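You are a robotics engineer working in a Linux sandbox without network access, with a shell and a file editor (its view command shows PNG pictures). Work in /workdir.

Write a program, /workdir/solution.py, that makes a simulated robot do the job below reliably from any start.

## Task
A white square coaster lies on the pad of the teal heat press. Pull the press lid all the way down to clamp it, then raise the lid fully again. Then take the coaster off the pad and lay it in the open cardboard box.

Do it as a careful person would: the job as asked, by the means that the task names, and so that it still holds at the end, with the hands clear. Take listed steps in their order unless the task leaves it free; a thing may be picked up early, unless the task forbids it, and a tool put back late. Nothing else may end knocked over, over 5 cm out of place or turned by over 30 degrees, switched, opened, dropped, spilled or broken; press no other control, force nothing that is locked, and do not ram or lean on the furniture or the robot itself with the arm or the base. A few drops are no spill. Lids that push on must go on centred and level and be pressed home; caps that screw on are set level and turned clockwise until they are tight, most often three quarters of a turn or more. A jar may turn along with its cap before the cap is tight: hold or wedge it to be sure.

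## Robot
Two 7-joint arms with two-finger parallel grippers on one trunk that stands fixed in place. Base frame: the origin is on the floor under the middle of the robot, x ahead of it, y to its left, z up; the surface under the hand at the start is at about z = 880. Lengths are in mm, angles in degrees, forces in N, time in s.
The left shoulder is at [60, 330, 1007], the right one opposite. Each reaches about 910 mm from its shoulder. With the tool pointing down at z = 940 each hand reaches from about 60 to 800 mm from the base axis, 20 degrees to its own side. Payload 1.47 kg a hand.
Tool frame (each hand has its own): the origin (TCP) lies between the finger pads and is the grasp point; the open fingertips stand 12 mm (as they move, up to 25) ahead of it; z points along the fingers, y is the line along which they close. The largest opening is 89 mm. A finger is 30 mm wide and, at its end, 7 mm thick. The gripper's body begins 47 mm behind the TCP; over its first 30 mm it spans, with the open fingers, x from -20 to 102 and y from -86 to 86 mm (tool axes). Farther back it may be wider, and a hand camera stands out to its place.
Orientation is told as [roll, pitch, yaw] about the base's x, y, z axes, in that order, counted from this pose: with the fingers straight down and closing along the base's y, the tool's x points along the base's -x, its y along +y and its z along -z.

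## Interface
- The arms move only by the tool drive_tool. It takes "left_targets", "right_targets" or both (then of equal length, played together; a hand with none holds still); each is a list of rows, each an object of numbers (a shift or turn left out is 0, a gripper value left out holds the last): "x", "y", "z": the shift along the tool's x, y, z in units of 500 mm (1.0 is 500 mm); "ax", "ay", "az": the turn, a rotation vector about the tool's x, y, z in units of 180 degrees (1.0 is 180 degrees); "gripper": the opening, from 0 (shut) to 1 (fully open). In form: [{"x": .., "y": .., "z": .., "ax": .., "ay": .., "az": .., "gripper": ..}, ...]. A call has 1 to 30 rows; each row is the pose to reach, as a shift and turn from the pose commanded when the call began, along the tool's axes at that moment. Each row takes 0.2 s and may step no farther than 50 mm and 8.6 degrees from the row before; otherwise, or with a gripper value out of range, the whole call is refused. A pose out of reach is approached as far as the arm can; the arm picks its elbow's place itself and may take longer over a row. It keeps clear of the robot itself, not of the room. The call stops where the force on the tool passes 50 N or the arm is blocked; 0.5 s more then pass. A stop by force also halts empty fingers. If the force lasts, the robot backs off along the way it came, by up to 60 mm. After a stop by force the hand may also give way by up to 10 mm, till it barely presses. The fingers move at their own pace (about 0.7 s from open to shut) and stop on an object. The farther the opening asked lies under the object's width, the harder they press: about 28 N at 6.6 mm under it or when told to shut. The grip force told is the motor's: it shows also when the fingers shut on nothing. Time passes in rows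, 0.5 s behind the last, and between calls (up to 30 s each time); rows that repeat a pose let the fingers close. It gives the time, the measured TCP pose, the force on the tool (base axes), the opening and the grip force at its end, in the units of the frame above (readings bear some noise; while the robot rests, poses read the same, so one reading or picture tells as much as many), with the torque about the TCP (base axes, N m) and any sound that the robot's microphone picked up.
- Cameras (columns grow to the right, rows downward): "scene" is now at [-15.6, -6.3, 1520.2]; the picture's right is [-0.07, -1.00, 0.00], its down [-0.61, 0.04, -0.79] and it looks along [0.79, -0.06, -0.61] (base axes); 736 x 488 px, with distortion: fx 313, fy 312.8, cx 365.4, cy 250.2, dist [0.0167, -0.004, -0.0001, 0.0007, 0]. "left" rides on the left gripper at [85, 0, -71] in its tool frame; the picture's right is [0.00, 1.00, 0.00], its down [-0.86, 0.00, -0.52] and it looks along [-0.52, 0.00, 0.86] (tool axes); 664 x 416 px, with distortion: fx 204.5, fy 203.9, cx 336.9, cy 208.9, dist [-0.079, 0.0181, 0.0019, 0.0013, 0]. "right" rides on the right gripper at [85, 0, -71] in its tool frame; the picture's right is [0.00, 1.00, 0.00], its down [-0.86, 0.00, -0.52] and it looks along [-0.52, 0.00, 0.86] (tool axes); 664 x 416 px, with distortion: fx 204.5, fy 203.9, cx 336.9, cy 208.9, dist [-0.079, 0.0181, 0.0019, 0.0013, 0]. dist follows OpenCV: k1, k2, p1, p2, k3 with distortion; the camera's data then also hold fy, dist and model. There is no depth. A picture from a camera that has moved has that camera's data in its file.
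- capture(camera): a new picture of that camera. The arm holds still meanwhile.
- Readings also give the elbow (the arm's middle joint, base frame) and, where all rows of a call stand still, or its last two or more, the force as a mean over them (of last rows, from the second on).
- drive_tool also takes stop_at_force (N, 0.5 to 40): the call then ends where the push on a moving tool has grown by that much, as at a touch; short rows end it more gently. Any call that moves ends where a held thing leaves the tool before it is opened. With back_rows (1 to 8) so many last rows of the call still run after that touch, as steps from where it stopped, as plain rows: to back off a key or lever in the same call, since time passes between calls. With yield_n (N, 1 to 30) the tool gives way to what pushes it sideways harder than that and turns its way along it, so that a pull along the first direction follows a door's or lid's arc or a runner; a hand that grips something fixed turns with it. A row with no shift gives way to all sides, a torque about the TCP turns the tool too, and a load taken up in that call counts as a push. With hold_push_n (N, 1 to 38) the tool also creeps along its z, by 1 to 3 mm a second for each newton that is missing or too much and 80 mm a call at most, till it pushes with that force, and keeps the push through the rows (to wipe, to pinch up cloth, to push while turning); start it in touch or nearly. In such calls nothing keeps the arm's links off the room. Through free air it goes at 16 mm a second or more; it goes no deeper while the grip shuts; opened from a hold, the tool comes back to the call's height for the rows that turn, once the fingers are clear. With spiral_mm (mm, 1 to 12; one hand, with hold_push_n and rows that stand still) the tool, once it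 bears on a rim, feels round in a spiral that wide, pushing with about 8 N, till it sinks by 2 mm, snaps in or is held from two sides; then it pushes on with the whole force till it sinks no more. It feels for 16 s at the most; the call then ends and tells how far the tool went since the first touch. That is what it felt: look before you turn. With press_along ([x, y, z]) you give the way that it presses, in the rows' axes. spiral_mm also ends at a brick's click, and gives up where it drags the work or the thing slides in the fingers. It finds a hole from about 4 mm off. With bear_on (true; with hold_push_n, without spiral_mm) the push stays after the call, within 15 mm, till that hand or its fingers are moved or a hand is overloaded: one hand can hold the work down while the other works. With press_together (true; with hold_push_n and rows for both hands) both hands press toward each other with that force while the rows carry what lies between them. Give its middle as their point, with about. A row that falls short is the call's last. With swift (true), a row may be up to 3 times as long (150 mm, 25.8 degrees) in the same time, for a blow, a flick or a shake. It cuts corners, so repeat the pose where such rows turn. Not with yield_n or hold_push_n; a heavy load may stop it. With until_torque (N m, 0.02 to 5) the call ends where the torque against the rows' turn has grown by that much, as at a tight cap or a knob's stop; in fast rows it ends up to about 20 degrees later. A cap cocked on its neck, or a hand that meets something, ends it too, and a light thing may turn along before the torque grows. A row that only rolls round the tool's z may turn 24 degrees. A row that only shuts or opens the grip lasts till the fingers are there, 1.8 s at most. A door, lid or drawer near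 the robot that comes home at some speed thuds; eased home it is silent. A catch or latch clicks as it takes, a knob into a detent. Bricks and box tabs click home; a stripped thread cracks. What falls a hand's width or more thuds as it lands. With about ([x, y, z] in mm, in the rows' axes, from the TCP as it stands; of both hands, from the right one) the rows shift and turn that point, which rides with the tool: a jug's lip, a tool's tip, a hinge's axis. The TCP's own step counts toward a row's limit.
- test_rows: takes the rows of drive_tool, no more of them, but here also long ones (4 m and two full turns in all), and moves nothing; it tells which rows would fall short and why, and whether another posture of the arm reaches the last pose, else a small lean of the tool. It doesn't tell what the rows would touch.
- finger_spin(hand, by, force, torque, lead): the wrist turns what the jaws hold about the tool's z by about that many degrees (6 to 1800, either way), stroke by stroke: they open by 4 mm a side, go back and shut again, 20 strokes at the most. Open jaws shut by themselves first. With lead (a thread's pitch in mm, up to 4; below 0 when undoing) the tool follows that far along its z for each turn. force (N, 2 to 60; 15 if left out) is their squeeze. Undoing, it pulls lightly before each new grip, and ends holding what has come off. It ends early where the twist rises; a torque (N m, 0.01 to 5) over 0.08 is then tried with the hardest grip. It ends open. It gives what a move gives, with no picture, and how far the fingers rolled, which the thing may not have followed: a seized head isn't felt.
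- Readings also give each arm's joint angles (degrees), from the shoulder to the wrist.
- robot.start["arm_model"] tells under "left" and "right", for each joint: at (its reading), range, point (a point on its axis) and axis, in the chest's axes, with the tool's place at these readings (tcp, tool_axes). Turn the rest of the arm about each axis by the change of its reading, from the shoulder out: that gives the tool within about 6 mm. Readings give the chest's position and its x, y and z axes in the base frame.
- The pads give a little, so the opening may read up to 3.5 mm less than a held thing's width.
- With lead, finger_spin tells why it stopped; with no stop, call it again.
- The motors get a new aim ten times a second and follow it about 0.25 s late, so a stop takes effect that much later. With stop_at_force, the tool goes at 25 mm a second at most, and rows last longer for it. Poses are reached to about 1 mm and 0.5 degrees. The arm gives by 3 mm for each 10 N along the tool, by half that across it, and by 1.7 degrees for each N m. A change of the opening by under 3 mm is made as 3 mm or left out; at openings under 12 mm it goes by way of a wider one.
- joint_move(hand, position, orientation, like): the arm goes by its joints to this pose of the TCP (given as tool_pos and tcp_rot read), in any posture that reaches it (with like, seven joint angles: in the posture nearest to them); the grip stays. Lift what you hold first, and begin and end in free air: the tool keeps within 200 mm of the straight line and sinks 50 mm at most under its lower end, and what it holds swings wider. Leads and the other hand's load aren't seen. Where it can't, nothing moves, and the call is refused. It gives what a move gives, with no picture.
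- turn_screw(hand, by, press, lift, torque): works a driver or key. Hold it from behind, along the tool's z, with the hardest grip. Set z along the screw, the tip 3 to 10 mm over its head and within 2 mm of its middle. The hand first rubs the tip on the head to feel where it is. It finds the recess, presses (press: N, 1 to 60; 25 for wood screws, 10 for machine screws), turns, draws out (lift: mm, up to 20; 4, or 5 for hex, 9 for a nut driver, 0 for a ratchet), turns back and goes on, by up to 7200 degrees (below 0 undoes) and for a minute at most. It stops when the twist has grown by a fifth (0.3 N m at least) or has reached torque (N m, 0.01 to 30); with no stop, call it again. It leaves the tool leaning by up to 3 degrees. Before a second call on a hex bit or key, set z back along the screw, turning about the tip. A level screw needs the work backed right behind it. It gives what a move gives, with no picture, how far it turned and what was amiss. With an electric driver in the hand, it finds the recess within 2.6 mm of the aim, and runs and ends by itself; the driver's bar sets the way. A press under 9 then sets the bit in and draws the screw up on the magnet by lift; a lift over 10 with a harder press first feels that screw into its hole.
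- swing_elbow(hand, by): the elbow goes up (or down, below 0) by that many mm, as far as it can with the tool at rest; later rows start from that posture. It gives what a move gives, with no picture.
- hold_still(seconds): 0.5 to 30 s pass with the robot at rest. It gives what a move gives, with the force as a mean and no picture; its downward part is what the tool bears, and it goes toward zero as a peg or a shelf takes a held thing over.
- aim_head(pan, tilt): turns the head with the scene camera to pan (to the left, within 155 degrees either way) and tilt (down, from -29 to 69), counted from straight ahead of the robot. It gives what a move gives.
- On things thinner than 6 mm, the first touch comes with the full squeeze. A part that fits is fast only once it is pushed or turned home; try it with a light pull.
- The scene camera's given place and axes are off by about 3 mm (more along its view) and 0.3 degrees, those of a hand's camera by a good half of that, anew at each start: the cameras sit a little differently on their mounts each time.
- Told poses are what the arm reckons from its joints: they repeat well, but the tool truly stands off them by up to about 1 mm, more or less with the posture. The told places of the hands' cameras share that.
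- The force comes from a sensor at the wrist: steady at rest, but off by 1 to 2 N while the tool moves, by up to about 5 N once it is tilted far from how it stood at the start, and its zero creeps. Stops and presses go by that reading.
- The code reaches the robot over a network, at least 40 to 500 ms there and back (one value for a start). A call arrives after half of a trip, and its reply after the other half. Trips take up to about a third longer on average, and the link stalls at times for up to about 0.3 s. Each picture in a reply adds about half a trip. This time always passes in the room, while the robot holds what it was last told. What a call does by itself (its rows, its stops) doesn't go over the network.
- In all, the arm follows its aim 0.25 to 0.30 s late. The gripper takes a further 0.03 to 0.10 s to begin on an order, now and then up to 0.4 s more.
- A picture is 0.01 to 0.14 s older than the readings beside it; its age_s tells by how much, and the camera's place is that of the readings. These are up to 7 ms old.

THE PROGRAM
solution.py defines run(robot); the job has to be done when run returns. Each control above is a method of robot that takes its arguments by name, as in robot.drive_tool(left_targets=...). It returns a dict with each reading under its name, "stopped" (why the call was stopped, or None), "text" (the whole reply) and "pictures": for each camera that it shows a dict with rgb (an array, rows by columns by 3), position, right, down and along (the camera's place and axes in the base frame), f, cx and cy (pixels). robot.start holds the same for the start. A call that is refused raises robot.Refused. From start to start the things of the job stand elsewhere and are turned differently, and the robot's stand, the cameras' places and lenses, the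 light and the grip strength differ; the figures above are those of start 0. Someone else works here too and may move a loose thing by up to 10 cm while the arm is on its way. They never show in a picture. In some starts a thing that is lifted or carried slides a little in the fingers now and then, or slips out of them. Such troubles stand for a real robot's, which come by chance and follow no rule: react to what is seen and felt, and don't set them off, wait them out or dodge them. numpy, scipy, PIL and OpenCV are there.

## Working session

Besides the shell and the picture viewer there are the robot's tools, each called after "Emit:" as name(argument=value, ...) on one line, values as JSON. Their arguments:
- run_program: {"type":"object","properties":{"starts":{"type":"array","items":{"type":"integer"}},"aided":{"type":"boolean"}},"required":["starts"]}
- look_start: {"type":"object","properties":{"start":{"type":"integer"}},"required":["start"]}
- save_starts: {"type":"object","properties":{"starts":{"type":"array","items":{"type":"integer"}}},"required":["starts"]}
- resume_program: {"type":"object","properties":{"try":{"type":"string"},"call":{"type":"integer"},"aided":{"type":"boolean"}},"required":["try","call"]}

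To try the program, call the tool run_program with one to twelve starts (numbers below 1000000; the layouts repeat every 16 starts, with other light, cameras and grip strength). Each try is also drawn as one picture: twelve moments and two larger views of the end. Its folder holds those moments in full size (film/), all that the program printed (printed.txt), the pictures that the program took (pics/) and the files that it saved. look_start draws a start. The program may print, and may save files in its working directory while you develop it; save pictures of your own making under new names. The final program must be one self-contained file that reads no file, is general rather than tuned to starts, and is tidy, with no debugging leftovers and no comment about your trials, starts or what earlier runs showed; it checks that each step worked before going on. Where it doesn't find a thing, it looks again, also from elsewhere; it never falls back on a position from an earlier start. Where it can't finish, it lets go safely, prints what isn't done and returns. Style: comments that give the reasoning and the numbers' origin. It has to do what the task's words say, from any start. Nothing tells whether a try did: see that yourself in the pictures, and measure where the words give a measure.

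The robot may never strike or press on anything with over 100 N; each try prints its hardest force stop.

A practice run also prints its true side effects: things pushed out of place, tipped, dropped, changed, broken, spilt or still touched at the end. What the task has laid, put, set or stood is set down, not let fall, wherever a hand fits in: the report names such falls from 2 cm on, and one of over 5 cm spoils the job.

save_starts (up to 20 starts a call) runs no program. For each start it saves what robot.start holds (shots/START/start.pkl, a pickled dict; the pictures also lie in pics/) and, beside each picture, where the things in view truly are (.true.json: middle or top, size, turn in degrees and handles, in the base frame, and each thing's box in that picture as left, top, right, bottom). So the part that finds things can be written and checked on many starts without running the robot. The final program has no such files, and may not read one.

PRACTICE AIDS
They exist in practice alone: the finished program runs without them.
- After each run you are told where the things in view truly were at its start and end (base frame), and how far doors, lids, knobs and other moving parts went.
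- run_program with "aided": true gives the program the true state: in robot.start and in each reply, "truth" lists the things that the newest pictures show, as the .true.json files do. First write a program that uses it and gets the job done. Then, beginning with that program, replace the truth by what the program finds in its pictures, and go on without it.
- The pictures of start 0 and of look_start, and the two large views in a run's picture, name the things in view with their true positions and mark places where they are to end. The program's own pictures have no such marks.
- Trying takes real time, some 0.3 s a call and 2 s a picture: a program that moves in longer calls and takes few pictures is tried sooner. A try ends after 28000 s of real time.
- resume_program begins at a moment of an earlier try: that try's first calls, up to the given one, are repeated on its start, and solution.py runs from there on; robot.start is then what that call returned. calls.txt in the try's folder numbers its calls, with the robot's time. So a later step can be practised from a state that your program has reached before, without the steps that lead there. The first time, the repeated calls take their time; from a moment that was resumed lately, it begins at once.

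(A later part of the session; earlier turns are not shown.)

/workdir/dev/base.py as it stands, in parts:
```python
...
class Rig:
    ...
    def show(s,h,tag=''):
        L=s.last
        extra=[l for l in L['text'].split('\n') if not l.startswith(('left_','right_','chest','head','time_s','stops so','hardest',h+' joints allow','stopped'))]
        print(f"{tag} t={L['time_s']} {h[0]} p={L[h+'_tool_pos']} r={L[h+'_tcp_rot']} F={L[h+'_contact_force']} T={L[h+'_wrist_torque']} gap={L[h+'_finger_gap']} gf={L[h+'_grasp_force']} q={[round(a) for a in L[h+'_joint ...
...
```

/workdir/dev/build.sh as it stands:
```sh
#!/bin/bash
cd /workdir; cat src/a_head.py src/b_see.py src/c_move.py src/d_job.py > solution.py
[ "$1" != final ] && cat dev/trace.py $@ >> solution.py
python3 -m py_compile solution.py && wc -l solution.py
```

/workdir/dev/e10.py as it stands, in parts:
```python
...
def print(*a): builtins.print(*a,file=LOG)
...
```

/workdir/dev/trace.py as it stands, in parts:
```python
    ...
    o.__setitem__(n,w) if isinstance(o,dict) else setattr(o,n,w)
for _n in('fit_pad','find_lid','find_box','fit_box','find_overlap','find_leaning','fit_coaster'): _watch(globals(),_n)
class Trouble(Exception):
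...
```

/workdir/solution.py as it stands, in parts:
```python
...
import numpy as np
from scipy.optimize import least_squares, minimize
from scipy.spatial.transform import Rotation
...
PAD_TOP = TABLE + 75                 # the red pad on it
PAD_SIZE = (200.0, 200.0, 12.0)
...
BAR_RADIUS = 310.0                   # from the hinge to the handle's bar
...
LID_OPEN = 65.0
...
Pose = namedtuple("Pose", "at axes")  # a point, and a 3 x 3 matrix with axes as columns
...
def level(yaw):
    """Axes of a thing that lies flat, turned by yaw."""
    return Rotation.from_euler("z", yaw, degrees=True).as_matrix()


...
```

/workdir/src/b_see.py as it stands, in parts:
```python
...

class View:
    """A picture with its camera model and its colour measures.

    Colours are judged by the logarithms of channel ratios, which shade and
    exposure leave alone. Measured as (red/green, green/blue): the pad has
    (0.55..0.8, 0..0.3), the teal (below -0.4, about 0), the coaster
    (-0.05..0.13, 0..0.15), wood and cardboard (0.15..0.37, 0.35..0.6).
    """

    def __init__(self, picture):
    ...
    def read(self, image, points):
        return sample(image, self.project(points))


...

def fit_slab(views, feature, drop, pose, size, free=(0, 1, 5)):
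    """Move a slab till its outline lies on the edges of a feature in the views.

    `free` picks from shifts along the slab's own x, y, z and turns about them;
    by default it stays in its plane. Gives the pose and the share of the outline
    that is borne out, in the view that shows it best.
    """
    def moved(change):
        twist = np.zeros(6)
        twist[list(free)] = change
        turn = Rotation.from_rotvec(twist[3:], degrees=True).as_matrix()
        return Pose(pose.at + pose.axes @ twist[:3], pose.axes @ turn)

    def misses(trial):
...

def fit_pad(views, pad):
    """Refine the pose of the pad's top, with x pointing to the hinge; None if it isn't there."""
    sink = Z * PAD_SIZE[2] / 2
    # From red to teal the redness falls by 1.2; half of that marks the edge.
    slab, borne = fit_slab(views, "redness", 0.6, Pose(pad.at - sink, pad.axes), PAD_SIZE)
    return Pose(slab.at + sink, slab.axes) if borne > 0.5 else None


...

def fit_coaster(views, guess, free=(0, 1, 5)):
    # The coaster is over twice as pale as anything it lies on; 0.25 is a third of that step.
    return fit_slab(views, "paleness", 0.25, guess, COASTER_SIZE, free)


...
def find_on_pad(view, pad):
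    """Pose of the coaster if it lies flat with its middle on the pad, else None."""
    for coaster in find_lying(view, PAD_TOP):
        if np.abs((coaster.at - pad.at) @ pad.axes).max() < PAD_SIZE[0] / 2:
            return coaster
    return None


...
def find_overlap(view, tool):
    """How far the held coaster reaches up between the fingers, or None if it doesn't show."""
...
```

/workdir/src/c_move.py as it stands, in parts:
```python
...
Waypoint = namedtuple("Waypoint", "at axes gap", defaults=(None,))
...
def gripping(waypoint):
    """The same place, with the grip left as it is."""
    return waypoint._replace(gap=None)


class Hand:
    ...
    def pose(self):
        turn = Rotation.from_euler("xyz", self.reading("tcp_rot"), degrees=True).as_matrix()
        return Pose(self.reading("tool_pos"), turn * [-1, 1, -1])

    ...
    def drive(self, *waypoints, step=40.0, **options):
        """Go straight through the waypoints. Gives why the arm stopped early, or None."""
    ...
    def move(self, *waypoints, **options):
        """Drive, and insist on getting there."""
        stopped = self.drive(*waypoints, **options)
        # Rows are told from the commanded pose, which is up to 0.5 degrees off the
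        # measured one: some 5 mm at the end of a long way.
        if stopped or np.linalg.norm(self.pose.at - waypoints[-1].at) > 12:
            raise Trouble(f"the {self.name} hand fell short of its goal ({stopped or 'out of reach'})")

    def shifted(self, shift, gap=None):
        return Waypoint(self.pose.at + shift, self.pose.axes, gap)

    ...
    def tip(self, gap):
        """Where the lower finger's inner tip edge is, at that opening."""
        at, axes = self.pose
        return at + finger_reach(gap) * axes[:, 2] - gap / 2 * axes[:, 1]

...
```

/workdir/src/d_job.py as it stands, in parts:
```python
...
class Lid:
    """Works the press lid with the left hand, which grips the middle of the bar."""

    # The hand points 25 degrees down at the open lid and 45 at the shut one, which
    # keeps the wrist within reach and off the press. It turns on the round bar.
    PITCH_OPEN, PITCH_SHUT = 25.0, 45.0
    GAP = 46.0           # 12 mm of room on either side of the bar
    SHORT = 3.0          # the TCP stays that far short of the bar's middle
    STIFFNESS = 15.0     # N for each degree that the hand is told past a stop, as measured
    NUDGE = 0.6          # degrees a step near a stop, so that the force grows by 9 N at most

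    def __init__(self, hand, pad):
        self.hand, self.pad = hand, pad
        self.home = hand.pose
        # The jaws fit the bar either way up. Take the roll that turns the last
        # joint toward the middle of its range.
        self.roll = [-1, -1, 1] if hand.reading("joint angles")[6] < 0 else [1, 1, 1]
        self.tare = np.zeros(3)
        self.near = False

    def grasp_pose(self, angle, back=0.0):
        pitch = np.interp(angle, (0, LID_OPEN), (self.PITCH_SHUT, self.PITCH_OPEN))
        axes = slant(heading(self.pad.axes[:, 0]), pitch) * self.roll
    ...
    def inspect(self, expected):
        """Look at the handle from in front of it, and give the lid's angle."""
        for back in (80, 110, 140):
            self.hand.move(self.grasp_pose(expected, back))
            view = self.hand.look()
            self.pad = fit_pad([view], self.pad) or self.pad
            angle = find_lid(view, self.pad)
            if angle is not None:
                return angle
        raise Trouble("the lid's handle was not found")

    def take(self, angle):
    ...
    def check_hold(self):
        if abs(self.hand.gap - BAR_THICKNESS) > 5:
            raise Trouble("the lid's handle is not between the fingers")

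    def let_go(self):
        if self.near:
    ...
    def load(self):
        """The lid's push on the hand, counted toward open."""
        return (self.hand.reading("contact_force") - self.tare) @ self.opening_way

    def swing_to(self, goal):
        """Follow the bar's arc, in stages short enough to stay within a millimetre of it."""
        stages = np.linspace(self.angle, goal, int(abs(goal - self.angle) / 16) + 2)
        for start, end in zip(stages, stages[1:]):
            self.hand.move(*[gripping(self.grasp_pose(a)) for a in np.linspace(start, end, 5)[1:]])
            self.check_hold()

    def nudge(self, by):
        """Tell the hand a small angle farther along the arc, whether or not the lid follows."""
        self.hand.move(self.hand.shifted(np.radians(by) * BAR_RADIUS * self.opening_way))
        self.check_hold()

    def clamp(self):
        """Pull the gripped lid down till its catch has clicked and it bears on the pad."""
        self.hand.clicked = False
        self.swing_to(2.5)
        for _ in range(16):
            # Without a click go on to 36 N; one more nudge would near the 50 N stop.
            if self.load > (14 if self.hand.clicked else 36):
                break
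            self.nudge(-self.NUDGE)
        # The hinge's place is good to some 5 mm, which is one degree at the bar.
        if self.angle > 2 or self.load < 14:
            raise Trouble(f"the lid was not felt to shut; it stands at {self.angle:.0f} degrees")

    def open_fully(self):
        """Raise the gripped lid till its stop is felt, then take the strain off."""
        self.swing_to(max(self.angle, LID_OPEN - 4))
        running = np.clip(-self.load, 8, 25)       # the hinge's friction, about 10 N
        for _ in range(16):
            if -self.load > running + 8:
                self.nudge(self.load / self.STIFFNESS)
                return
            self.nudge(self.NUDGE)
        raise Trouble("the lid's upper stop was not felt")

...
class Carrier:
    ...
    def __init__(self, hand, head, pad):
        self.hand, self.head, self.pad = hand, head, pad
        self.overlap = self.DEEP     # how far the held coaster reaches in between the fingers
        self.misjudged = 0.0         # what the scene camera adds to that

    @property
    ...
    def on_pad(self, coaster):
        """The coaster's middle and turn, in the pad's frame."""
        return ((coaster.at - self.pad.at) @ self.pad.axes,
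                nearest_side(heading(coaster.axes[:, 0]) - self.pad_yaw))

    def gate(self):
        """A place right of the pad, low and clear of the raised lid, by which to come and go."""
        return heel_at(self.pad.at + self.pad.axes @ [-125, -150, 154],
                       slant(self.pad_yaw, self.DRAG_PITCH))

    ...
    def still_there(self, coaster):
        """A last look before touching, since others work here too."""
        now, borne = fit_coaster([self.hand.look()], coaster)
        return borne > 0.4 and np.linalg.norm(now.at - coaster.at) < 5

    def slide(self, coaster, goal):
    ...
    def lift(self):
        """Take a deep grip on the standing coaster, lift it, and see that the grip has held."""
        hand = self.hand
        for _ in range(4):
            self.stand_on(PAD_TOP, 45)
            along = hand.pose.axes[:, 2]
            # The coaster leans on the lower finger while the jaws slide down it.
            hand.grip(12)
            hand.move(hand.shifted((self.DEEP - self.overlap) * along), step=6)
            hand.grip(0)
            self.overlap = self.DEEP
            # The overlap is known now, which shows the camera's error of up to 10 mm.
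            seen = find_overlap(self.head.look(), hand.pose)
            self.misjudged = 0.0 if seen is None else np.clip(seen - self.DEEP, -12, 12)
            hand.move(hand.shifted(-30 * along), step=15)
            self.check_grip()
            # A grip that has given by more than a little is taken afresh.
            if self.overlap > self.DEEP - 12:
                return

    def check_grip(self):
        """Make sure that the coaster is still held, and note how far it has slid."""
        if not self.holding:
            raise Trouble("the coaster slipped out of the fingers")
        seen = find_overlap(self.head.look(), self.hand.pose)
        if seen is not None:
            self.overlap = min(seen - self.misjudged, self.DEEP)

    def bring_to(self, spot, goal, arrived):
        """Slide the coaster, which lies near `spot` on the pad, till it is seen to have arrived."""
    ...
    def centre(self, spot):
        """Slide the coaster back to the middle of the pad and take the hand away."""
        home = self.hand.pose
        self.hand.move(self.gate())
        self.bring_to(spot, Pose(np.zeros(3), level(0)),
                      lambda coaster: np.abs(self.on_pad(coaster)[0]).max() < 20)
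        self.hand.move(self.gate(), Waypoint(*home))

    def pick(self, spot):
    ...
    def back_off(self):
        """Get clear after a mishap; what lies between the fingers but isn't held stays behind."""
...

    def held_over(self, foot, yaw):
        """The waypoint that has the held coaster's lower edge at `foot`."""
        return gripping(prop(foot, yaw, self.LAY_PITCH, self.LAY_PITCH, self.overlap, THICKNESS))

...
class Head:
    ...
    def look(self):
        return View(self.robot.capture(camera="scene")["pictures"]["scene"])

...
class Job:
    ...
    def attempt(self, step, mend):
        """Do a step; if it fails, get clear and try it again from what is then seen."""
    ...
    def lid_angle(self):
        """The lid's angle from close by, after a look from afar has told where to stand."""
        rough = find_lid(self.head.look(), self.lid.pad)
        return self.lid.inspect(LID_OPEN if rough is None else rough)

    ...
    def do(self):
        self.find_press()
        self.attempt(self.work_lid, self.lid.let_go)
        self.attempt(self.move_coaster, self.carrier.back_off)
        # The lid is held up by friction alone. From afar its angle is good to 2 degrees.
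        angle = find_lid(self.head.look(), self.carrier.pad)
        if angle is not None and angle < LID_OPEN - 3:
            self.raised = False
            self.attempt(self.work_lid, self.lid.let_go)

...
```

```bash
cd /workdir; cat runs/014_start50/log.txt | cut -c1-200 | head -135; ls runs/014_start50
```

```text
        = fit_pad ([538.3, 215.8, 955.0] y0.0 t0)
  1 lid_angle<work_lid         t= LOOK scene co [540.0, 220.0, 957.0] y0.0 t0 lid 65.0
        = find_lid 63.60
  2 inspect<lid_angle          t=4.2 l [519.9, 215.6, 1331.2] [-65, 0, 90] F [1.5, -0.4, 0.0] gap 46.4  
  3 inspect<lid_angle          t= LOOK left co [540.0, 220.0, 957.0] y0.0 t0 lid 65.0
        = fit_pad ([540.7, 220.8, 955.0] y0.1 t0)
        = find_lid 65.20
  4 find_coaster<work_lid      t= LOOK left co [540.0, 220.0, 957.0] y0.0 t0
  5 find_coaster<work_lid      t= LOOK scene co [540.0, 220.0, 957.0] y0.0 t0
        = fit_coaster [([537.3, 217.3, 957.0] y-0.1 t0) 1.00]
  6 take<work_lid              t=6.0 l [562.7, 221.1, 1318.5] [-65, 0, 90] F [1.4, -0.8, 0.2] gap 46.4  
  7 take<work_lid              t=8.4 l [603.2, 221.3, 1300.1] [-65, 0, 90] F [1.2, -0.6, 0.5] gap 46.4  
  8 grip<take                  t=9.7 l [602.4, 221.0, 1297.2] [-65, 0, 90] F [-2.1, 0.1, 0.3] gap 21.5  
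  9 swing_to<clamp             t=11.2 l [529.2, 221.0, 1263.9] [-60, 0, 90] F [5.5, -0.8, 0.7] gap 21.5  
 10 swing_to<clamp             t=12.8 l [463.4, 221.0, 1206.7] [-56, 0, 90] F [1.6, 3.6, 2.2] gap 21.5  
 11 swing_to<clamp             t=14.2 l [420.1, 219.7, 1133.8] [-50, 0, 90] F [3.1, 6.4, 2.4] gap 21.5  
 12 swing_to<clamp             t=15.7 l [396.5, 218.3, 1049.8] [-46, 0, 90] F [3.8, 7.0, 0.3] gap 21.5  
 13 nudge<clamp                t=16.6 l [395.9, 218.1, 1046.6] [-46, 0, 90] F [2.0, 7.4, 0.4] gap 21.5  
 14 nudge<clamp                t=17.5 l [395.4, 218.2, 1042.6] [-46, 0, 90] F [0.8, 7.9, 0.2] gap 21.5  
 15 nudge<clamp                t=18.3 l [395.3, 218.1, 1040.9] [-46, 0, 90] F [1.6, 8.0, 0.5] gap 21.5  ['heard: click']
 16 nudge<clamp                t=19.2 l [395.2, 218.1, 1039.9] [-46, 0, 90] F [3.8, 7.8, 2.2] gap 21.5  
 17 nudge<clamp                t=20.0 l [395.2, 218.1, 1039.6] [-46, 0, 90] F [3.4, 7.8, 6.7] gap 21.5  
 18 nudge<clamp                t=20.9 l [395.2, 218.1, 1039.4] [-46, 0, 90] F [2.7, 7.9, 11.6] gap 21.5  
 19 nudge<clamp                t=21.8 l [394.9, 218.2, 1039.2] [-46, 1, 90] F [4.9, 7.5, 16.5] gap 21.5  
 20 swing_to<open_fully        t=23.2 l [406.1, 217.8, 1102.6] [-48, 0, 90] F [-19.7, 3.1, -2.7] gap 21.5  
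  TROUBLE the left hand fell short of its goal (out of reach)
 21 grip<let_go                t=25.1 l [406.1, 217.8, 1102.6] [-48, 0, 90] F [1.0, -0.2, 0.1] gap 46.4  
 22 let_go<_run_code           t=26.4 l [353.3, 219.4, 1161.1] [-49, 0, 90] F [1.3, -0.1, 0.0] gap 46.4  
 23 lid_angle<work_lid         t= LOOK scene co [540.0, 220.0, 957.0] y0.0 t0 lid 11.8
        = find_lid None
 24 inspect<lid_angle          t=28.9 l [530.3, 221.0, 1333.8] [-65, 0, 90] F [1.7, -0.5, 0.4] gap 46.4  
 25 inspect<lid_angle          t= LOOK left co [540.0, 220.0, 957.0] y0.0 t0 lid 11.8
        = fit_pad None
        = find_lid None
 26 inspect<lid_angle          t=30.0 l [501.8, 220.5, 1344.5] [-65, 0, 90] F [1.6, -0.5, 0.3] gap 46.4  
 27 inspect<lid_angle          t= LOOK left co [540.0, 220.0, 957.0] y0.0 t0 lid 11.8
        = fit_pad None
        = find_lid None
 28 inspect<lid_angle          t=31.1 l [475.7, 221.3, 1359.1] [-65, 0, 90] F [1.8, -0.1, 0.0] gap 46.4  
 29 inspect<lid_angle          t= LOOK left co [540.0, 220.0, 957.0] y0.0 t0 lid 11.8
        = fit_pad None
        = find_lid None
  TROUBLE the lid's handle was not found
 30 lid_angle<work_lid         t= LOOK scene co [540.0, 220.0, 957.0] y0.0 t0 lid 11.8
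        = find_lid 11.20
 31 inspect<lid_angle          t=33.7 l [346.3, 219.3, 1151.7] [-49, 0, 90] F [1.1, -0.6, -0.1] gap 46.4  
 32 inspect<lid_angle          t= LOOK left co [540.0, 220.0, 957.0] y0.0 t0 lid 11.8
        = fit_pad None
        = find_lid 12.00
 33 take<work_lid              t=34.8 l [375.5, 220.3, 1132.9] [-48, 0, 90] F [0.9, -0.5, 0.2] gap 46.4  
 34 take<work_lid              t=37.2 l [408.9, 220.7, 1102.9] [-49, 0, 90] F [1.3, -0.3, 0.2] gap 46.4  
 35 grip<take                  t=38.5 l [407.3, 220.6, 1101.1] [-49, 0, 90] F [-2.5, 0.1, 0.3] gap 21.5  
 36 swing_to<open_fully        t=39.9 l [430.9, 220.7, 1159.0] [-52, 0, 90] F [-12.6, 1.9, -8.8] gap 21.5  
 37 swing_to<open_fully        t=41.4 l [474.2, 220.5, 1216.1] [-56, 0, 90] F [-10.8, 1.9, -7.6] gap 21.5  
 38 swing_to<open_fully        t=42.8 l [523.3, 220.2, 1260.2] [-60, 0, 90] F [-7.2, -2.0, -7.8] gap 21.5  
 39 swing_to<open_fully        t=44.3 l [581.1, 220.5, 1291.7] [-64, 0, 90] F [-7.6, -2.5, -9.4] gap 21.5  
 40 nudge<open_fully           t=45.2 l [584.9, 220.5, 1293.0] [-64, 0, 90] F [-7.3, -2.8, -9.0] gap 21.5  
 41 nudge<open_fully           t=46.0 l [587.2, 220.9, 1294.3] [-64, 0, 90] F [-8.0, -3.9, -9.2] gap 21.5  
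 42 nudge<open_fully           t=46.9 l [590.0, 220.9, 1295.6] [-64, 0, 90] F [-8.1, -3.5, -9.3] gap 21.5  
 43 nudge<open_fully           t=47.8 l [592.9, 220.9, 1296.5] [-64, 0, 90] F [-7.7, -3.8, -9.4] gap 21.5  
 44 nudge<open_fully           t=48.6 l [595.6, 220.7, 1297.7] [-64, 0, 90] F [-8.1, -3.4, -9.2] gap 21.5  
 45 nudge<open_fully           t=49.5 l [599.3, 220.8, 1299.0] [-64, 0, 90] F [-8.0, -3.5, -9.7] gap 21.5  
 46 nudge<open_fully           t=50.3 l [599.4, 220.8, 1299.0] [-64, 0, 90] F [-17.4, -1.0, -13.0] gap 21.5  
 47 nudge<open_fully           t=51.2 l [599.3, 220.8, 1299.0] [-64, 0, 90] F [4.5, -6.9, -5.0] gap 21.5  
 48 grip<let_go                t=52.9 l [599.3, 220.8, 1298.9] [-64, 0, 90] F [1.1, -0.5, 0.1] gap 46.4  
 49 let_go<work_lid            t=54.7 l [527.4, 225.1, 1336.8] [-65, 1, 91] F [1.4, -0.5, 0.1] gap 46.4  
 50 inspect<work_lid           t=56.3 l [528.7, 220.7, 1332.9] [-65, 0, 90] F [1.2, -0.6, 0.3] gap 46.4  
 51 inspect<work_lid           t= LOOK left co [540.0, 220.0, 957.0] y0.0 t0 lid 65.0
        = fit_pad ([541.1, 220.8, 955.0] y-0.3 t0)
        = find_lid 65.00
 52 park<work_lid              t=60.4 l [299.4, 451.0, 1330.7] [0, 0, 0] F [0.0, -0.2, 0.0] gap 0.0  
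 53 move_coaster<_run_code     t= LOOK right co [540.0, 220.0, 957.0] y0.0 t0
 54 find_box<move_coaster      t= LOOK scene co [540.0, 220.0, 957.0] y0.0 t0 box [544.0, -100.0] 13.0
        = find_box ([538.1, -100.2, 884.0] y12.3 t0)
 55 lies_in<move_coaster       t= LOOK right co [540.0, 220.0, 957.0] y0.0 t0 box [544.0, -100.0] 13.0
 56 lies_in<move_coaster       t= LOOK scene co [540.0, 220.0, 957.0] y0.0 t0 box [544.0, -100.0] 13.0
 57 find_coaster<move_coaster  t= LOOK right co [540.0, 220.0, 957.0] y0.0 t0
 58 find_coaster<move_coaster  t= LOOK scene co [540.0, 220.0, 957.0] y0.0 t0
        = fit_coaster [([537.3, 217.3, 957.0] y-0.2 t0) 1.00]
 59 pick<move_coaster          t=66.0 r [405.4, 66.6, 1133.6] [35, 0, -90] F [-0.2, -0.3, 0.5] gap 0.0  
 60 view_pad<bring_to          t=68.4 r [483.0, 216.4, 1051.4] [35, 0, -90] F [-0.2, -0.2, 0.0] gap 0.0  
 61 view_pad<bring_to          t= LOOK right co [540.0, 220.0, 957.0] y0.0 t0
        = fit_pad None
        = fit_coaster [([536.9, 221.2, 957.0] y0.2 t0) 0.95]
 62 slide<bring_to             t=70.7 r [533.7, 221.8, 989.0] [35, 0, -90] F [-0.2, -0.1, 0.1] gap 0.0  
 63 still_there<slide          t= LOOK right co [540.0, 220.0, 957.0] y0.0 t0
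        = fit_coaster [([538.2, 220.6, 957.0] y0.1 t0) 0.50]
 64 touch_down<slide           t=73.1 r [533.9, 221.1, 979.2] [35, 0, -90] F [-0.1, -0.5, 1.0] gap 0.0 STOP  the force on the tool changed by as much as  
 65 slide<bring_to             t=75.8 r [452.8, 175.8, 979.5] [35, 0, -80] F [0.8, 0.9, 3.7] gap 0.0  
 66 slide<bring_to             t=76.8 r [452.4, 175.8, 995.7] [35, 0, -80] F [-0.2, -0.2, 0.0] gap 0.0  
 67 view_pad<bring_to          t=78.0 r [412.5, 177.9, 1049.7] [35, 0, -90] F [-0.1, -0.3, 0.5] gap 0.0  
 68 view_pad<bring_to          t= LOOK right co [459.0, 175.0, 957.0] y10.0 t0
        = fit_pad None
        = fit_coaster [([455.3, 176.3, 957.0] y9.4 t0) 0.97]
 69 scoop<pick                 t=79.7 r [382.8, 164.9, 979.9] [55, 0, -81] F [-0.4, -0.1, -0.3] gap 20.0  
 70 still_there<scoop          t= LOOK right co [459.0, 175.0, 957.0] y10.0 t0
        = fit_coaster [([451.9, 176.2, 957.0] y9.9 t0) 0.39]
  TROUBLE the coaster has been moved
 71 back_off<_run_code         t=81.6 r [351.4, 159.8, 1011.9] [55, 0, -81] F [-0.3, -0.5, 0.1] gap 20.0  
 72 back_off<_run_code         t=82.8 r [350.6, 159.9, 1059.4] [55, 0, -81] F [-0.1, -0.4, 0.0] gap 20.0  
 73 move_coaster<_run_code     t= LOOK right co [459.0, 175.0, 957.0] y10.0 t0
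 74 find_box<move_coaster      t= LOOK scene co [459.0, 175.0, 957.0] y10.0 t0
        = fit_box [0.14 ([533.9, -101.4, 884.0] y12.1 t0)]
        = find_box None
        = fit_box [0.07 ([535.2, -102.5, 884.0] y14.5 t0)]
        = find_box None
 75 find_box<move_coaster      t=86.6 aim_head {'pan': 30, 'tilt': 45}
 76 find_box<move_coaster      t= LOOK scene co [459.0, 175.0, 957.0] y10.0 t0
        = fit_box [0.12 ([539.5, -102.9, 884.0] y12.4 t0)]
        = find_box None
 77 find_box<move_coaster      t=89.6 aim_head {'pan': -30, 'tilt': 45}
 78 find_box<move_coaster      t= LOOK scene co [459.0, 175.0, 957.0] y10.0 t0
        = fit_box [0.10 ([533.1, -99.7, 884.0] y11.8 t0)]
        = find_box None
 79 find_box<move_coaster      t=92.2 aim_head {'pan': 0, 'tilt': 62}
 80 find_box<move_coaster      t= LOOK scene co [459.0, 175.0, 957.0] y10.0 t0
        = fit_box [0.01 ([537.4, -101.4, 884.0] y13.2 t0)]
        = find_box None
 81 find_box<move_coaster      t=94.5 aim_head {'pan': 0, 'tilt': 42}
 82 find_box<move_coaster      t= LOOK scene co [459.0, 175.0, 957.0] y10.0 t0
        = fit_box [0.11 ([533.7, -101.1, 884.0] y12.2 t0)]
        = find_box None
  TROUBLE the box was not found
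 83 back_off<_run_code         t=97.2 r [318.3, 154.1, 1092.0] [55, 0, -81] F [-0.2, -0.5, 0.2] gap 20.0  
 84 back_off<_run_code         t=98.1 r [318.4, 154.1, 1091.8] [55, 0, -81] F [-0.2, -0.4, 0.2] gap 20.0  
 85 move_coaster<_run_code     t= LOOK right co [459.0, 175.0, 957.0] y10.0 t0
 86 find_box<move_coaster      t= LOOK scene co [459.0, 175.0, 957.0] y10.0 t0
        = find_box None
        = find_box None
 87 find_box<move_coaster      t=101.8 aim_head {'pan': 30, 'tilt': 45}
 88 find_box<move_coaster      t= LOOK scene co [459.0, 175.0, 957.0] y10.0 t0
        = find_box None
 89 find_box<move_coaster      t=104.7 aim_head {'pan': -30, 'tilt': 45}
 90 find_box<move_coaster      t= LOOK scene co [459.0, 175.0, 957.0] y10.0 t0
        = find_box None
001lid_angle_scene.pkl
003inspect_left.pkl
004find_coaster_left.pkl
005find_coaster_scene.pkl
023lid_angle_scene.pkl
025inspect_left.pkl
027inspect_left.pkl
029inspect_left.pkl
030lid_angle_scene.pkl
032inspect_left.pkl
051inspect_left.pkl
053move_coaster_right.pkl
054find_box_scene.pkl
055lies_in_right.pkl
056lies_in_scene.pkl
057find_coaster_right.pkl
058find_coaster_scene.pkl
061view_pad_right.pkl
063still_there_right.pkl
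068view_pad_right.pkl
070still_there_right.pkl
073move_coaster_right.pkl
074find_box_scene.pkl
076find_box_scene.pkl
078find_box_scene.pkl
080find_box_scene.pkl
082find_box_scene.pkl
085move_coaster_right.pkl
086find_box_scene.pkl
088find_box_scene.pkl
090find_box_scene.pkl
092find_box_scene.pkl
094find_box_scene.pkl
097move_coaster_right.pkl
098find_box_scene.pkl
100find_box_scene.pkl
102find_box_scene.pkl
104find_box_scene.pkl
106find_box_scene.pkl
109move_coaster_right.pkl
110find_box_scene.pkl
112find_box_scene.pkl
114find_box_scene.pkl
116find_box_scene.pkl
118find_box_scene.pkl
calls.txt
film
film.png
log.txt
pics
printed.txt
solution.py
```

```bash
cd /workdir; cat > dev/show.py <<'E'
import sys,pickle,cv2,numpy as np
ims=[pickle.load(open(f,'rb'))[0]['rgb'] for f in sys.argv[1:]]
ims=[cv2.resize(i,(736,int(i.shape[0]*736/i.shape[1]))) for i in ims]
ims=[np.pad(i,((0,490-i.shape[0]),(0,0),(0,0))) for i in ims]
if len(ims)%2: ims.append(ims[0]*0)
cv2.imwrite('/workdir/dev/show.png',np.vstack([np.hstack(ims[i:i+2]) for i in range(0,len(ims),2)])[...,::-1])
E
cd runs/014_start50; python3 ../../dev/show.py 068*.pkl 070*.pkl 074*.pkl 023*.pkl
```

```text
(no output)
```

View /workdir/dev/show.png

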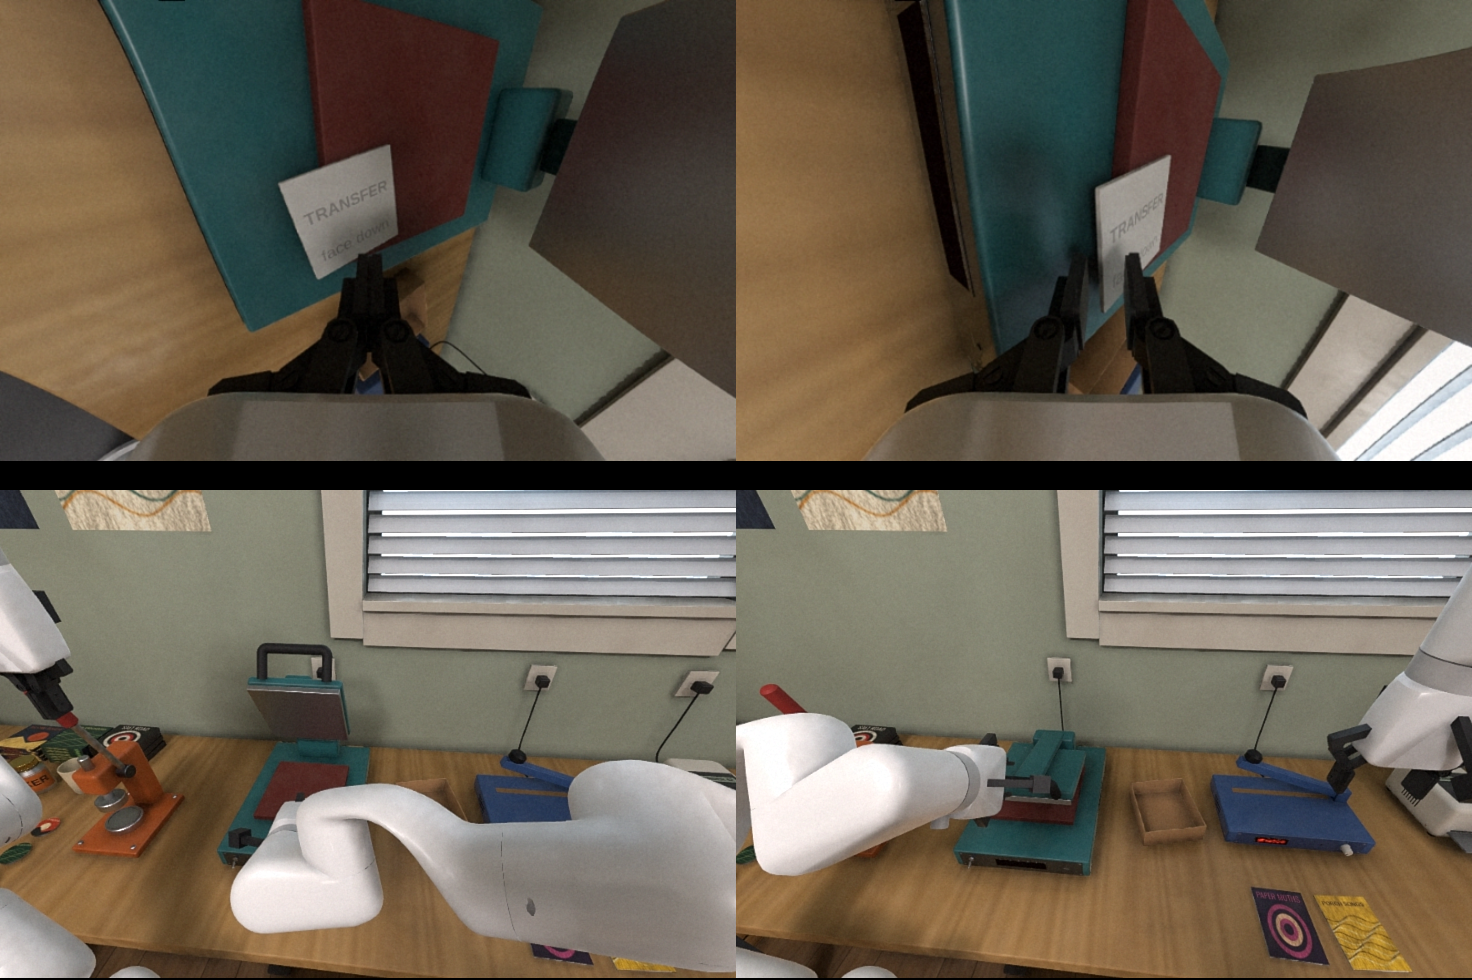

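```bash
cd /workdir; cat > dev/t4.py <<'E'
import glob,pickle,sys
exec(open('/workdir/src/a_head.py').read()+open('/workdir/src/b_see.py').read())
def tr(T):
    c=T['coaster with transfer']; return Pose(np.array(c['centre'],float),level(c['yaw']))
for f in sorted(glob.glob('/workdir/runs/01[2-9]*/*still_there*.pkl')):
    p,L,T=pickle.load(open(f,'rb')); v=View(p); c=tr(T); o=''
    for free in((0,1,5),(0,1,2,5)):
        n,b=fit_coaster([v],c,free); o+=f' | {(n.at-c.at).round(1)} {b:.2f}'
        o+=' moved:'+' '.join('%.2f/%.0f'%(lambda r:(r[1],np.linalg.norm(r[0].at-c.at-d)))(fit_coaster([v],c._replace(at=c.at+d),free)) for d in (20*X,-20*X,20*Y,-20*Y))
    print(f[14:40],o)
print()
for f in sorted(glob.glob('/workdir/runs/01[2-9]*/*view_pad*.pkl')):
    p,L,T=pickle.load(open(f,'rb')); v=View(p); c=tr(T)
    k=[t for n,t in T.items() if n=='heat press'][0]
    pad=Pose(np.array([k.get('centre',k.get('top'))[0]-10,k.get('centre',k.get('top'))[1],PAD_TOP-6.]),level(0)); o=''
    for free in((0,1,5),(0,1,2,5)):
        s,b=fit_slab([v],'redness',0.6,pad,PAD_SIZE,free); n,b2=fit_coaster([v],c,free)
        o+=f' | pad {(s.at-pad.at).round(1)} {b:.2f} co {(n.at-c.at).round(1)} {b2:.2f}'
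    print(f[14:37],o)
E
python3 dev/t4.py
```

```text
013_start53/038still_there  | [-0.  -2.8  0. ] 0.82 moved:0.32/72 0.00/49 0.42/3 0.00/141 | [ 0.3 -3.9 -2.4] 0.83 moved:0.29/13 0.31/8 0.45/2 0.42/2
013_start53/045still_there  | [ 0.6 -1.9  0. ] 0.82 moved:0.77/21 0.77/19 0.60/16 0.44/6 | [ 6.  -3.1 -3.2] 0.91 moved:0.91/15 0.78/24 0.66/25 0.46/18
014_start47/063still_there  | [-2.2 -0.3  0. ] 0.83 moved:0.39/73 0.32/0 0.45/2 0.52/11 | [-2.  -0.7 -1.1] 0.83 moved:0.30/6 0.33/4 0.45/3 0.52/10
014_start47/070still_there  | [-2.4  0.1  0. ] 0.80 moved:0.79/24 0.77/16 0.71/17 0.47/6 | [ 1.6 -1.  -2.5] 0.88 moved:0.88/19 0.79/20 0.86/21 0.50/9
014_start50/063still_there  | [-1.7  0.6  0. ] 0.50 moved:0.00/5 0.25/3 0.26/5 0.00/333 | [-1.8 -1.6 -5.1] 0.82 moved:0.26/10 0.32/7 0.52/12 0.42/5
014_start50/070still_there  | [-7.   1.2  0. ] 0.39 moved:0.22/11 0.54/1 0.42/12 0.45/21 | [ 2.6 -1.2 -6.8] 0.85 moved:0.40/7 0.67/8 0.85/22 0.54/13
014_start54/063still_there  | [ 0.  -1.7  0. ] 0.82 moved:0.30/56 0.23/44 0.43/3 0.33/12 | [ 0.1 -1.9 -0.5] 0.82 moved:0.26/5 0.30/3 0.43/2 0.41/1
014_start54/070still_there  | [ 0.7 -1.5  0. ] 0.81 moved:0.25/64 0.00/0 0.47/8 0.41/6 | [ 0.6 -0.9  0.9] 0.81 moved:0.28/7 0.00/0 0.48/8 0.42/5
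014_start54/077still_there  | [ 1.8 -1.2  0. ] 0.81 moved:0.81/18 0.77/21 0.46/4 0.50/8 | [ 3.3 -1.5 -0.8] 0.86 moved:0.83/17 0.76/21 0.48/7 0.46/13
014_start56/064still_there  | [0.3 0.6 0. ] 0.75 moved:0.00/167 0.26/1 0.47/2 0.00/202 | [ 0.5 -0.7 -3.1] 0.82 moved:0.27/7 0.34/7 0.50/7 0.42/3
014_start56/071still_there  | [0.1 0.2 0. ] 0.78 moved:0.70/22 0.57/14 0.66/14 0.76/18 | [ 6.4 -1.7 -3.9] 0.91 moved:0.90/14 0.70/7 0.82/22 0.57/12
014_start58/063still_there  | [-2.4 -1.   0. ] 0.81 moved:0.29/65 0.31/1 0.44/4 0.00/56 | [-2.2 -1.5 -1.1] 0.81 moved:0.27/6 0.32/4 0.43/3 0.43/3
014_start58/070still_there  | [-2.3 -0.9  0. ] 0.78 moved:0.78/22 0.65/14 0.70/18 0.53/9 | [ 2.7 -2.2 -2.8] 0.92 moved:0.77/15 0.59/12 0.88/23 0.53/9
014_start61/064still_there  | [ 1.6 -1.8  0. ] 0.54 moved:0.27/2 0.28/4 0.33/5 0.32/36 | [ 1.  -3.9 -3.5] 0.78 moved:0.36/7 0.38/9 0.50/10 0.00/36
014_start61/069still_there  | [ 1.  -1.6  0. ] 0.81 moved:0.30/66 0.35/3 0.43/2 0.26/71 | [ 1.2 -2.8 -2.8] 0.83 moved:0.28/8 0.34/7 0.46/3 0.48/10
014_start61/076still_there  | [ 0.9 -1.   0. ] 0.78 moved:0.79/20 0.65/17 0.70/18 0.56/11 | [ 5.8 -2.2 -3. ] 0.85 moved:0.82/15 0.80/24 0.85/24 0.59/14

013_start53/036view_pad  | pad [-0.1 -1.8  0. ] 0.91 co [ 0.  -1.6  0. ] 1.00 | pad [ 0.  -1.7 -2.5] 0.90 co [ 1.7 -3.  -3.6] 1.00
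013_start53/043view_pad  | pad [-1.2 -2.3  0. ] 0.79 co [-0.1 -1.3  0. ] 1.00 | pad [ 0.5 -1.5 -2.7] 0.81 co [ 0.9 -2.3 -2.5] 1.00
014_start47/061view_pad  | pad [-2.4  1.   0. ] 0.90 co [-1.6  0.   0. ] 0.97 | pad [-2.4  0.9 -0.3] 0.90 co [-1.1 -0.4 -1.1] 0.98
014_start47/068view_pad  | pad [-2.6  0.1  0. ] 0.81 co [-2.6  0.5  0. ] 1.00 | pad [-1.8  0.4 -1.3] 0.81 co [-2.1  0.  -1.2] 1.00
014_start50/061view_pad  | pad [-1.9 -0.4  0. ] 0.50 co [-3.1  1.2  0. ] 0.94 | pad [-1.8  0.1 -5.4] 0.92 co [-0.5 -0.9 -6.3] 1.00
014_start50/068view_pad  | pad [-5.  -1.8  0. ] 0.48 co [-3.7  1.2  0. ] 0.98 | pad [-1.9  0.1 -5.6] 0.77 co [-1.7 -0.8 -5.5] 1.00
014_start54/061view_pad  | pad [0.2 0.5 0. ] 0.92 co [ 1.  -0.2  0. ] 1.00 | pad [ 0.3  0.5 -0.3] 0.92 co [ 1.5 -0.6 -1. ] 1.00
014_start54/068view_pad  | pad [-1.6 -1.3  0. ] 0.79 co [-1.  -0.5  0. ] 1.00 | pad [-0.5 -0.8 -1.7] 0.79 co [-0.2 -1.3 -1.9] 1.00
014_start54/075view_pad  | pad [-0.3 -0.2  0. ] 0.79 co [ 0.3 -0.4  0. ] 1.00 | pad [ 0.1 -0.2 -0.5] 0.79 co [ 0.7 -0.7 -0.8] 1.00
014_start56/062view_pad  | pad [-0.3  0.8  0. ] 0.80 co [-0.5  1.4  0. ] 1.00 | pad [-0.   1.1 -3.4] 0.92 co [ 1.4 -0.  -4. ] 1.00
014_start56/069view_pad  | pad [-1.7 -0.3  0. ] 0.64 co [-0.4  1.1  0. ] 0.97 | pad [ 0.5  0.7 -3.5] 0.82 co [ 1.2 -0.4 -4. ] 0.98
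014_start58/061view_pad  | pad [-2.9 -0.1  0. ] 0.92 co [-2.5 -0.4  0. ] 1.00 | pad [-2.8 -0.1 -1.3] 0.92 co [-1.5 -1.3 -2.3] 1.00
014_start58/068view_pad  | pad [-3.1 -1.   0. ] 0.82 co [-2.4 -0.7  0. ] 0.99 | pad [-2.1 -0.6 -1.3] 0.82 co [-1.7 -1.5 -1.8] 1.00
014_start61/062view_pad  | pad [ 1.1 -1.5  0. ] 0.93 co [ 0.8 -1.   0. ] 1.00 | pad [ 1.1 -1.4 -2.8] 0.93 co [ 2.2 -2.1 -3.2] 1.00
014_start61/067view_pad  | pad [ 1.4 -1.4  0. ] 0.91 co [ 1.1 -1.5  0. ] 1.00 | pad [ 1.3 -1.3 -2.7] 0.91 co [ 1.3 -2.7 -2.7] 1.00
014_start61/074view_pad  | pad [-0.4 -1.9  0. ] 0.78 co [ 1.2 -1.4  0. ] 1.00 | pad [ 1.3 -1.2 -2.6] 0.78 co [ 2.1 -2.3 -2.4] 1.00
```

```bash
cd /workdir; python3 - <<'E'
import re
def sub(path,a,b):
    s=open(path).read(); assert s.count(a)==1,(path,a,s.count(a)); open(path,'w').write(s.replace(a,b))
B='src/b_see.py'; D='src/d_job.py'; A='src/a_head.py'
sub(A,"from scipy.optimize import least_squares, minimize","from scipy.optimize import least_squares")
sub(B,'''def fit_pad(views, pad):
    """Refine the pose of the pad's top, with x pointing to the hinge; None if it isn't there."""
    sink = Z * PAD_SIZE[2] / 2
    # From red to teal the redness falls by 1.2; half of that marks the edge.
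    slab, borne = fit_slab(views, "redness", 0.6, Pose(pad.at - sink, pad.axes), PAD_SIZE)
    return Pose(slab.at + sink, slab.axes) if borne > 0.5 else None
''','''def fit_pad(views, pad, free=IN_PLANE):
    """Refine the pose of the pad's top, with x pointing to the hinge; None if it isn't there."""
    sink = Z * PAD_SIZE[2] / 2
    # From red to teal the redness falls by 1.2; half of that marks the edge.
    slab, borne = fit_slab(views, "redness", 0.6, Pose(pad.at - sink, pad.axes), PAD_SIZE, free)
    return Pose(slab.at + sink, slab.axes) if borne > 0.5 else None


def fit_pad_close(view, pad):
    """Refine the pad from a hand's view, and correct that view's height by the pad's.

    The camera's place may be 5 mm off, which a slanted view turns into errors along
    the table. From close by, the pad's known size shows how far below it truly is.
    """
    seen = fit_pad([view], pad, ANY_HEIGHT)
    if seen is None or abs(seen.at[2] - PAD_TOP) > 10:
        return pad
    error = (seen.at[2] - PAD_TOP) * Z
    view.origin = view.origin - error
    return Pose(seen.at - error, seen.axes)
''')
sub(B,"def fit_slab(views, feature, drop, pose, size, free=(0, 1, 5)):","def fit_slab(views, feature, drop, pose, size, free):")
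sub(B,'''    `free` picks from shifts along the slab's own x, y, z and turns about them;
    by default it stays in its plane. Gives the pose and the share of the outline
    that is borne out, in the view that shows it best.''','''    Gives the pose and the share of the outline that is borne out, in the view
    that shows it best.''')
sub(B,"def fit_coaster(views, guess, free=(0, 1, 5)):","def fit_coaster(views, guess, free=IN_PLANE):")
sub(B,'''class View:
''','''# What a fit may change, of the shifts along a slab's own x, y, z and the turns about them.
IN_PLANE, ANY_HEIGHT = (0, 1, 5), (0, 1, 2, 5)


class View:
''')
sub(D,'''    STIFFNESS = 15.0     # N for each degree that the hand is told past a stop, as measured
    NUDGE = 0.6          # degrees a step near a stop, so that the force grows by 9 N at most
''','''    NUDGE = 0.6          # degrees a step near a stop; against it each adds 5 to 10 N
''')
sub(D,'''        self.near = False

    def grasp_pose''','''        self.near = False
        self.last_angle = LID_OPEN   # as last seen or felt; the task begins with it up

    def grasp_pose''')
sub(D,'''            if angle is not None:
                return angle
        raise Trouble("the lid's handle was not found")''','''            if angle is not None:
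                self.last_angle = angle
                return angle
        raise Trouble("the lid's handle was not found")''')
sub(D,'''            raise Trouble("the lid's handle is not between the fingers")
''','''            raise Trouble("the lid's handle is not between the fingers")
        self.last_angle = self.angle
''')
sub(D,'''            self.hand.move(*[gripping(self.grasp_pose(a)) for a in np.linspace(start, end, 5)[1:]])
            self.check_hold()

    def nudge(self, by):
        """Tell the hand a small angle farther along the arc, whether or not the lid follows."""
        self.hand.move(self.hand.shifted(np.radians(by) * BAR_RADIUS * self.opening_way))
        self.check_hold()
''','''            self.pull(*[gripping(self.grasp_pose(a)) for a in np.linspace(start, end, 5)[1:]])

    def nudge(self, by):
        """Tell the hand a small angle farther along the arc."""
        self.pull(self.hand.shifted(np.radians(by) * BAR_RADIUS * self.opening_way))

    def pull(self, *waypoints):
        """Move the gripping hand. It gives way to the lid, so it need not arrive."""
        stopped = self.hand.drive(*waypoints)
        self.check_hold()
        if stopped:
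            raise Trouble(f"the lid would not follow the hand ({stopped})")

    def ease(self):
        """Take the strain off at a stop, with the lid left where it is."""
        way = np.sign(self.load)
        for _ in range(8):
            if way * self.load < 6:
                return
            self.nudge(way * self.NUDGE)
''')
sub(D,'''it stands at {self.angle:.0f} degrees")
''','''it stands at {self.angle:.0f} degrees")
        self.ease()
''')
sub(D,'''        """Raise the gripped lid till its stop is felt, then take the strain off."""''','''        """Raise the gripped lid till its stop is felt."""''')
sub(D,'''                self.nudge(self.load / self.STIFFNESS)
''','''                self.ease()
''')
sub(D,'''        self.misjudged = 0.0         # what the scene camera adds to that
''','''        self.home = hand.pose
''')
sub(D,'''            self.pad = fit_pad([view], self.pad) or self.pad
            coaster = find_on_pad(view, self.pad)''','''            self.pad = fit_pad_close(view, self.pad)
            coaster = find_on_pad(view, self.pad)''')
sub(D,'''        now, borne = fit_coaster([self.hand.look()], coaster)
        return borne > 0.4 and np.linalg.norm(now.at - coaster.at) < 5
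''','''        now, borne = fit_coaster([self.hand.look()], coaster, ANY_HEIGHT)
        # The fingers hide a fifth of its outline. Shifted by 20 mm, half of it fits at most.
        return borne > 0.6 and np.linalg.norm((now.at - coaster.at)[:2]) < 10
''')
sub(D,'''            # The overlap is known now, which shows the camera's error of up to 10 mm.
            seen = find_overlap(self.head.look(), hand.pose)
            self.misjudged = 0.0 if seen is None else np.clip(seen - self.DEEP, -12, 12)
''','')
sub(D,'''            # A grip that has given by more than a little is taken afresh.
            if self.overlap > self.DEEP - 12:''','''            # A grip that has given by more than the camera's error, 10 mm, is taken afresh.
            if self.overlap > self.DEEP - 13:''')
sub(D,"min(seen - self.misjudged, self.DEEP)","min(seen, self.DEEP)")
sub(D,'''        home = self.hand.pose
        self.hand.move(self.gate())
        self.bring_to(spot, Pose(np.zeros(3), level(0)),
                      lambda coaster: np.abs(self.on_pad(coaster)[0]).max() < 20)
        self.hand.move(self.gate(), Waypoint(*home))
''','''        self.hand.move(self.gate())
        self.bring_to(spot, Pose(np.zeros(3), level(0)),
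                      lambda coaster: np.abs(self.on_pad(coaster)[0]).max() < 20)
        self.go_home()
''')
sub(D,'''    def held_over(self''','''    def go_home(self):
        """Take the empty hand back to where it began, out of the scene camera's way."""
        hand = self.hand
        if (hand.tip(0) - self.pad.at) @ self.pad.axes[:, 1] > -150:
            hand.move(self.gate())
        hand.move(hand.shifted(max(self.home.at[2] - 100 - hand.pose.at[2], 0) * Z, 0),
                  Waypoint(*self.home))

    def recover(self):
        self.back_off()
        if not self.holding:
            self.go_home()

    def held_over(self''')
sub(D,"self.attempt(self.move_coaster, self.carrier.back_off)","self.attempt(self.move_coaster, self.carrier.recover)")
sub(D,"return self.lid.inspect(LID_OPEN if rough is None else rough)","return self.lid.inspect(self.lid.last_angle if rough is None else rough)")
E
sed -i "s/'fit_pad','find_lid'/'fit_pad_close','fit_pad','find_lid'/" dev/trace.py; dev/build.sh
```

```text
1168 solution.py
```

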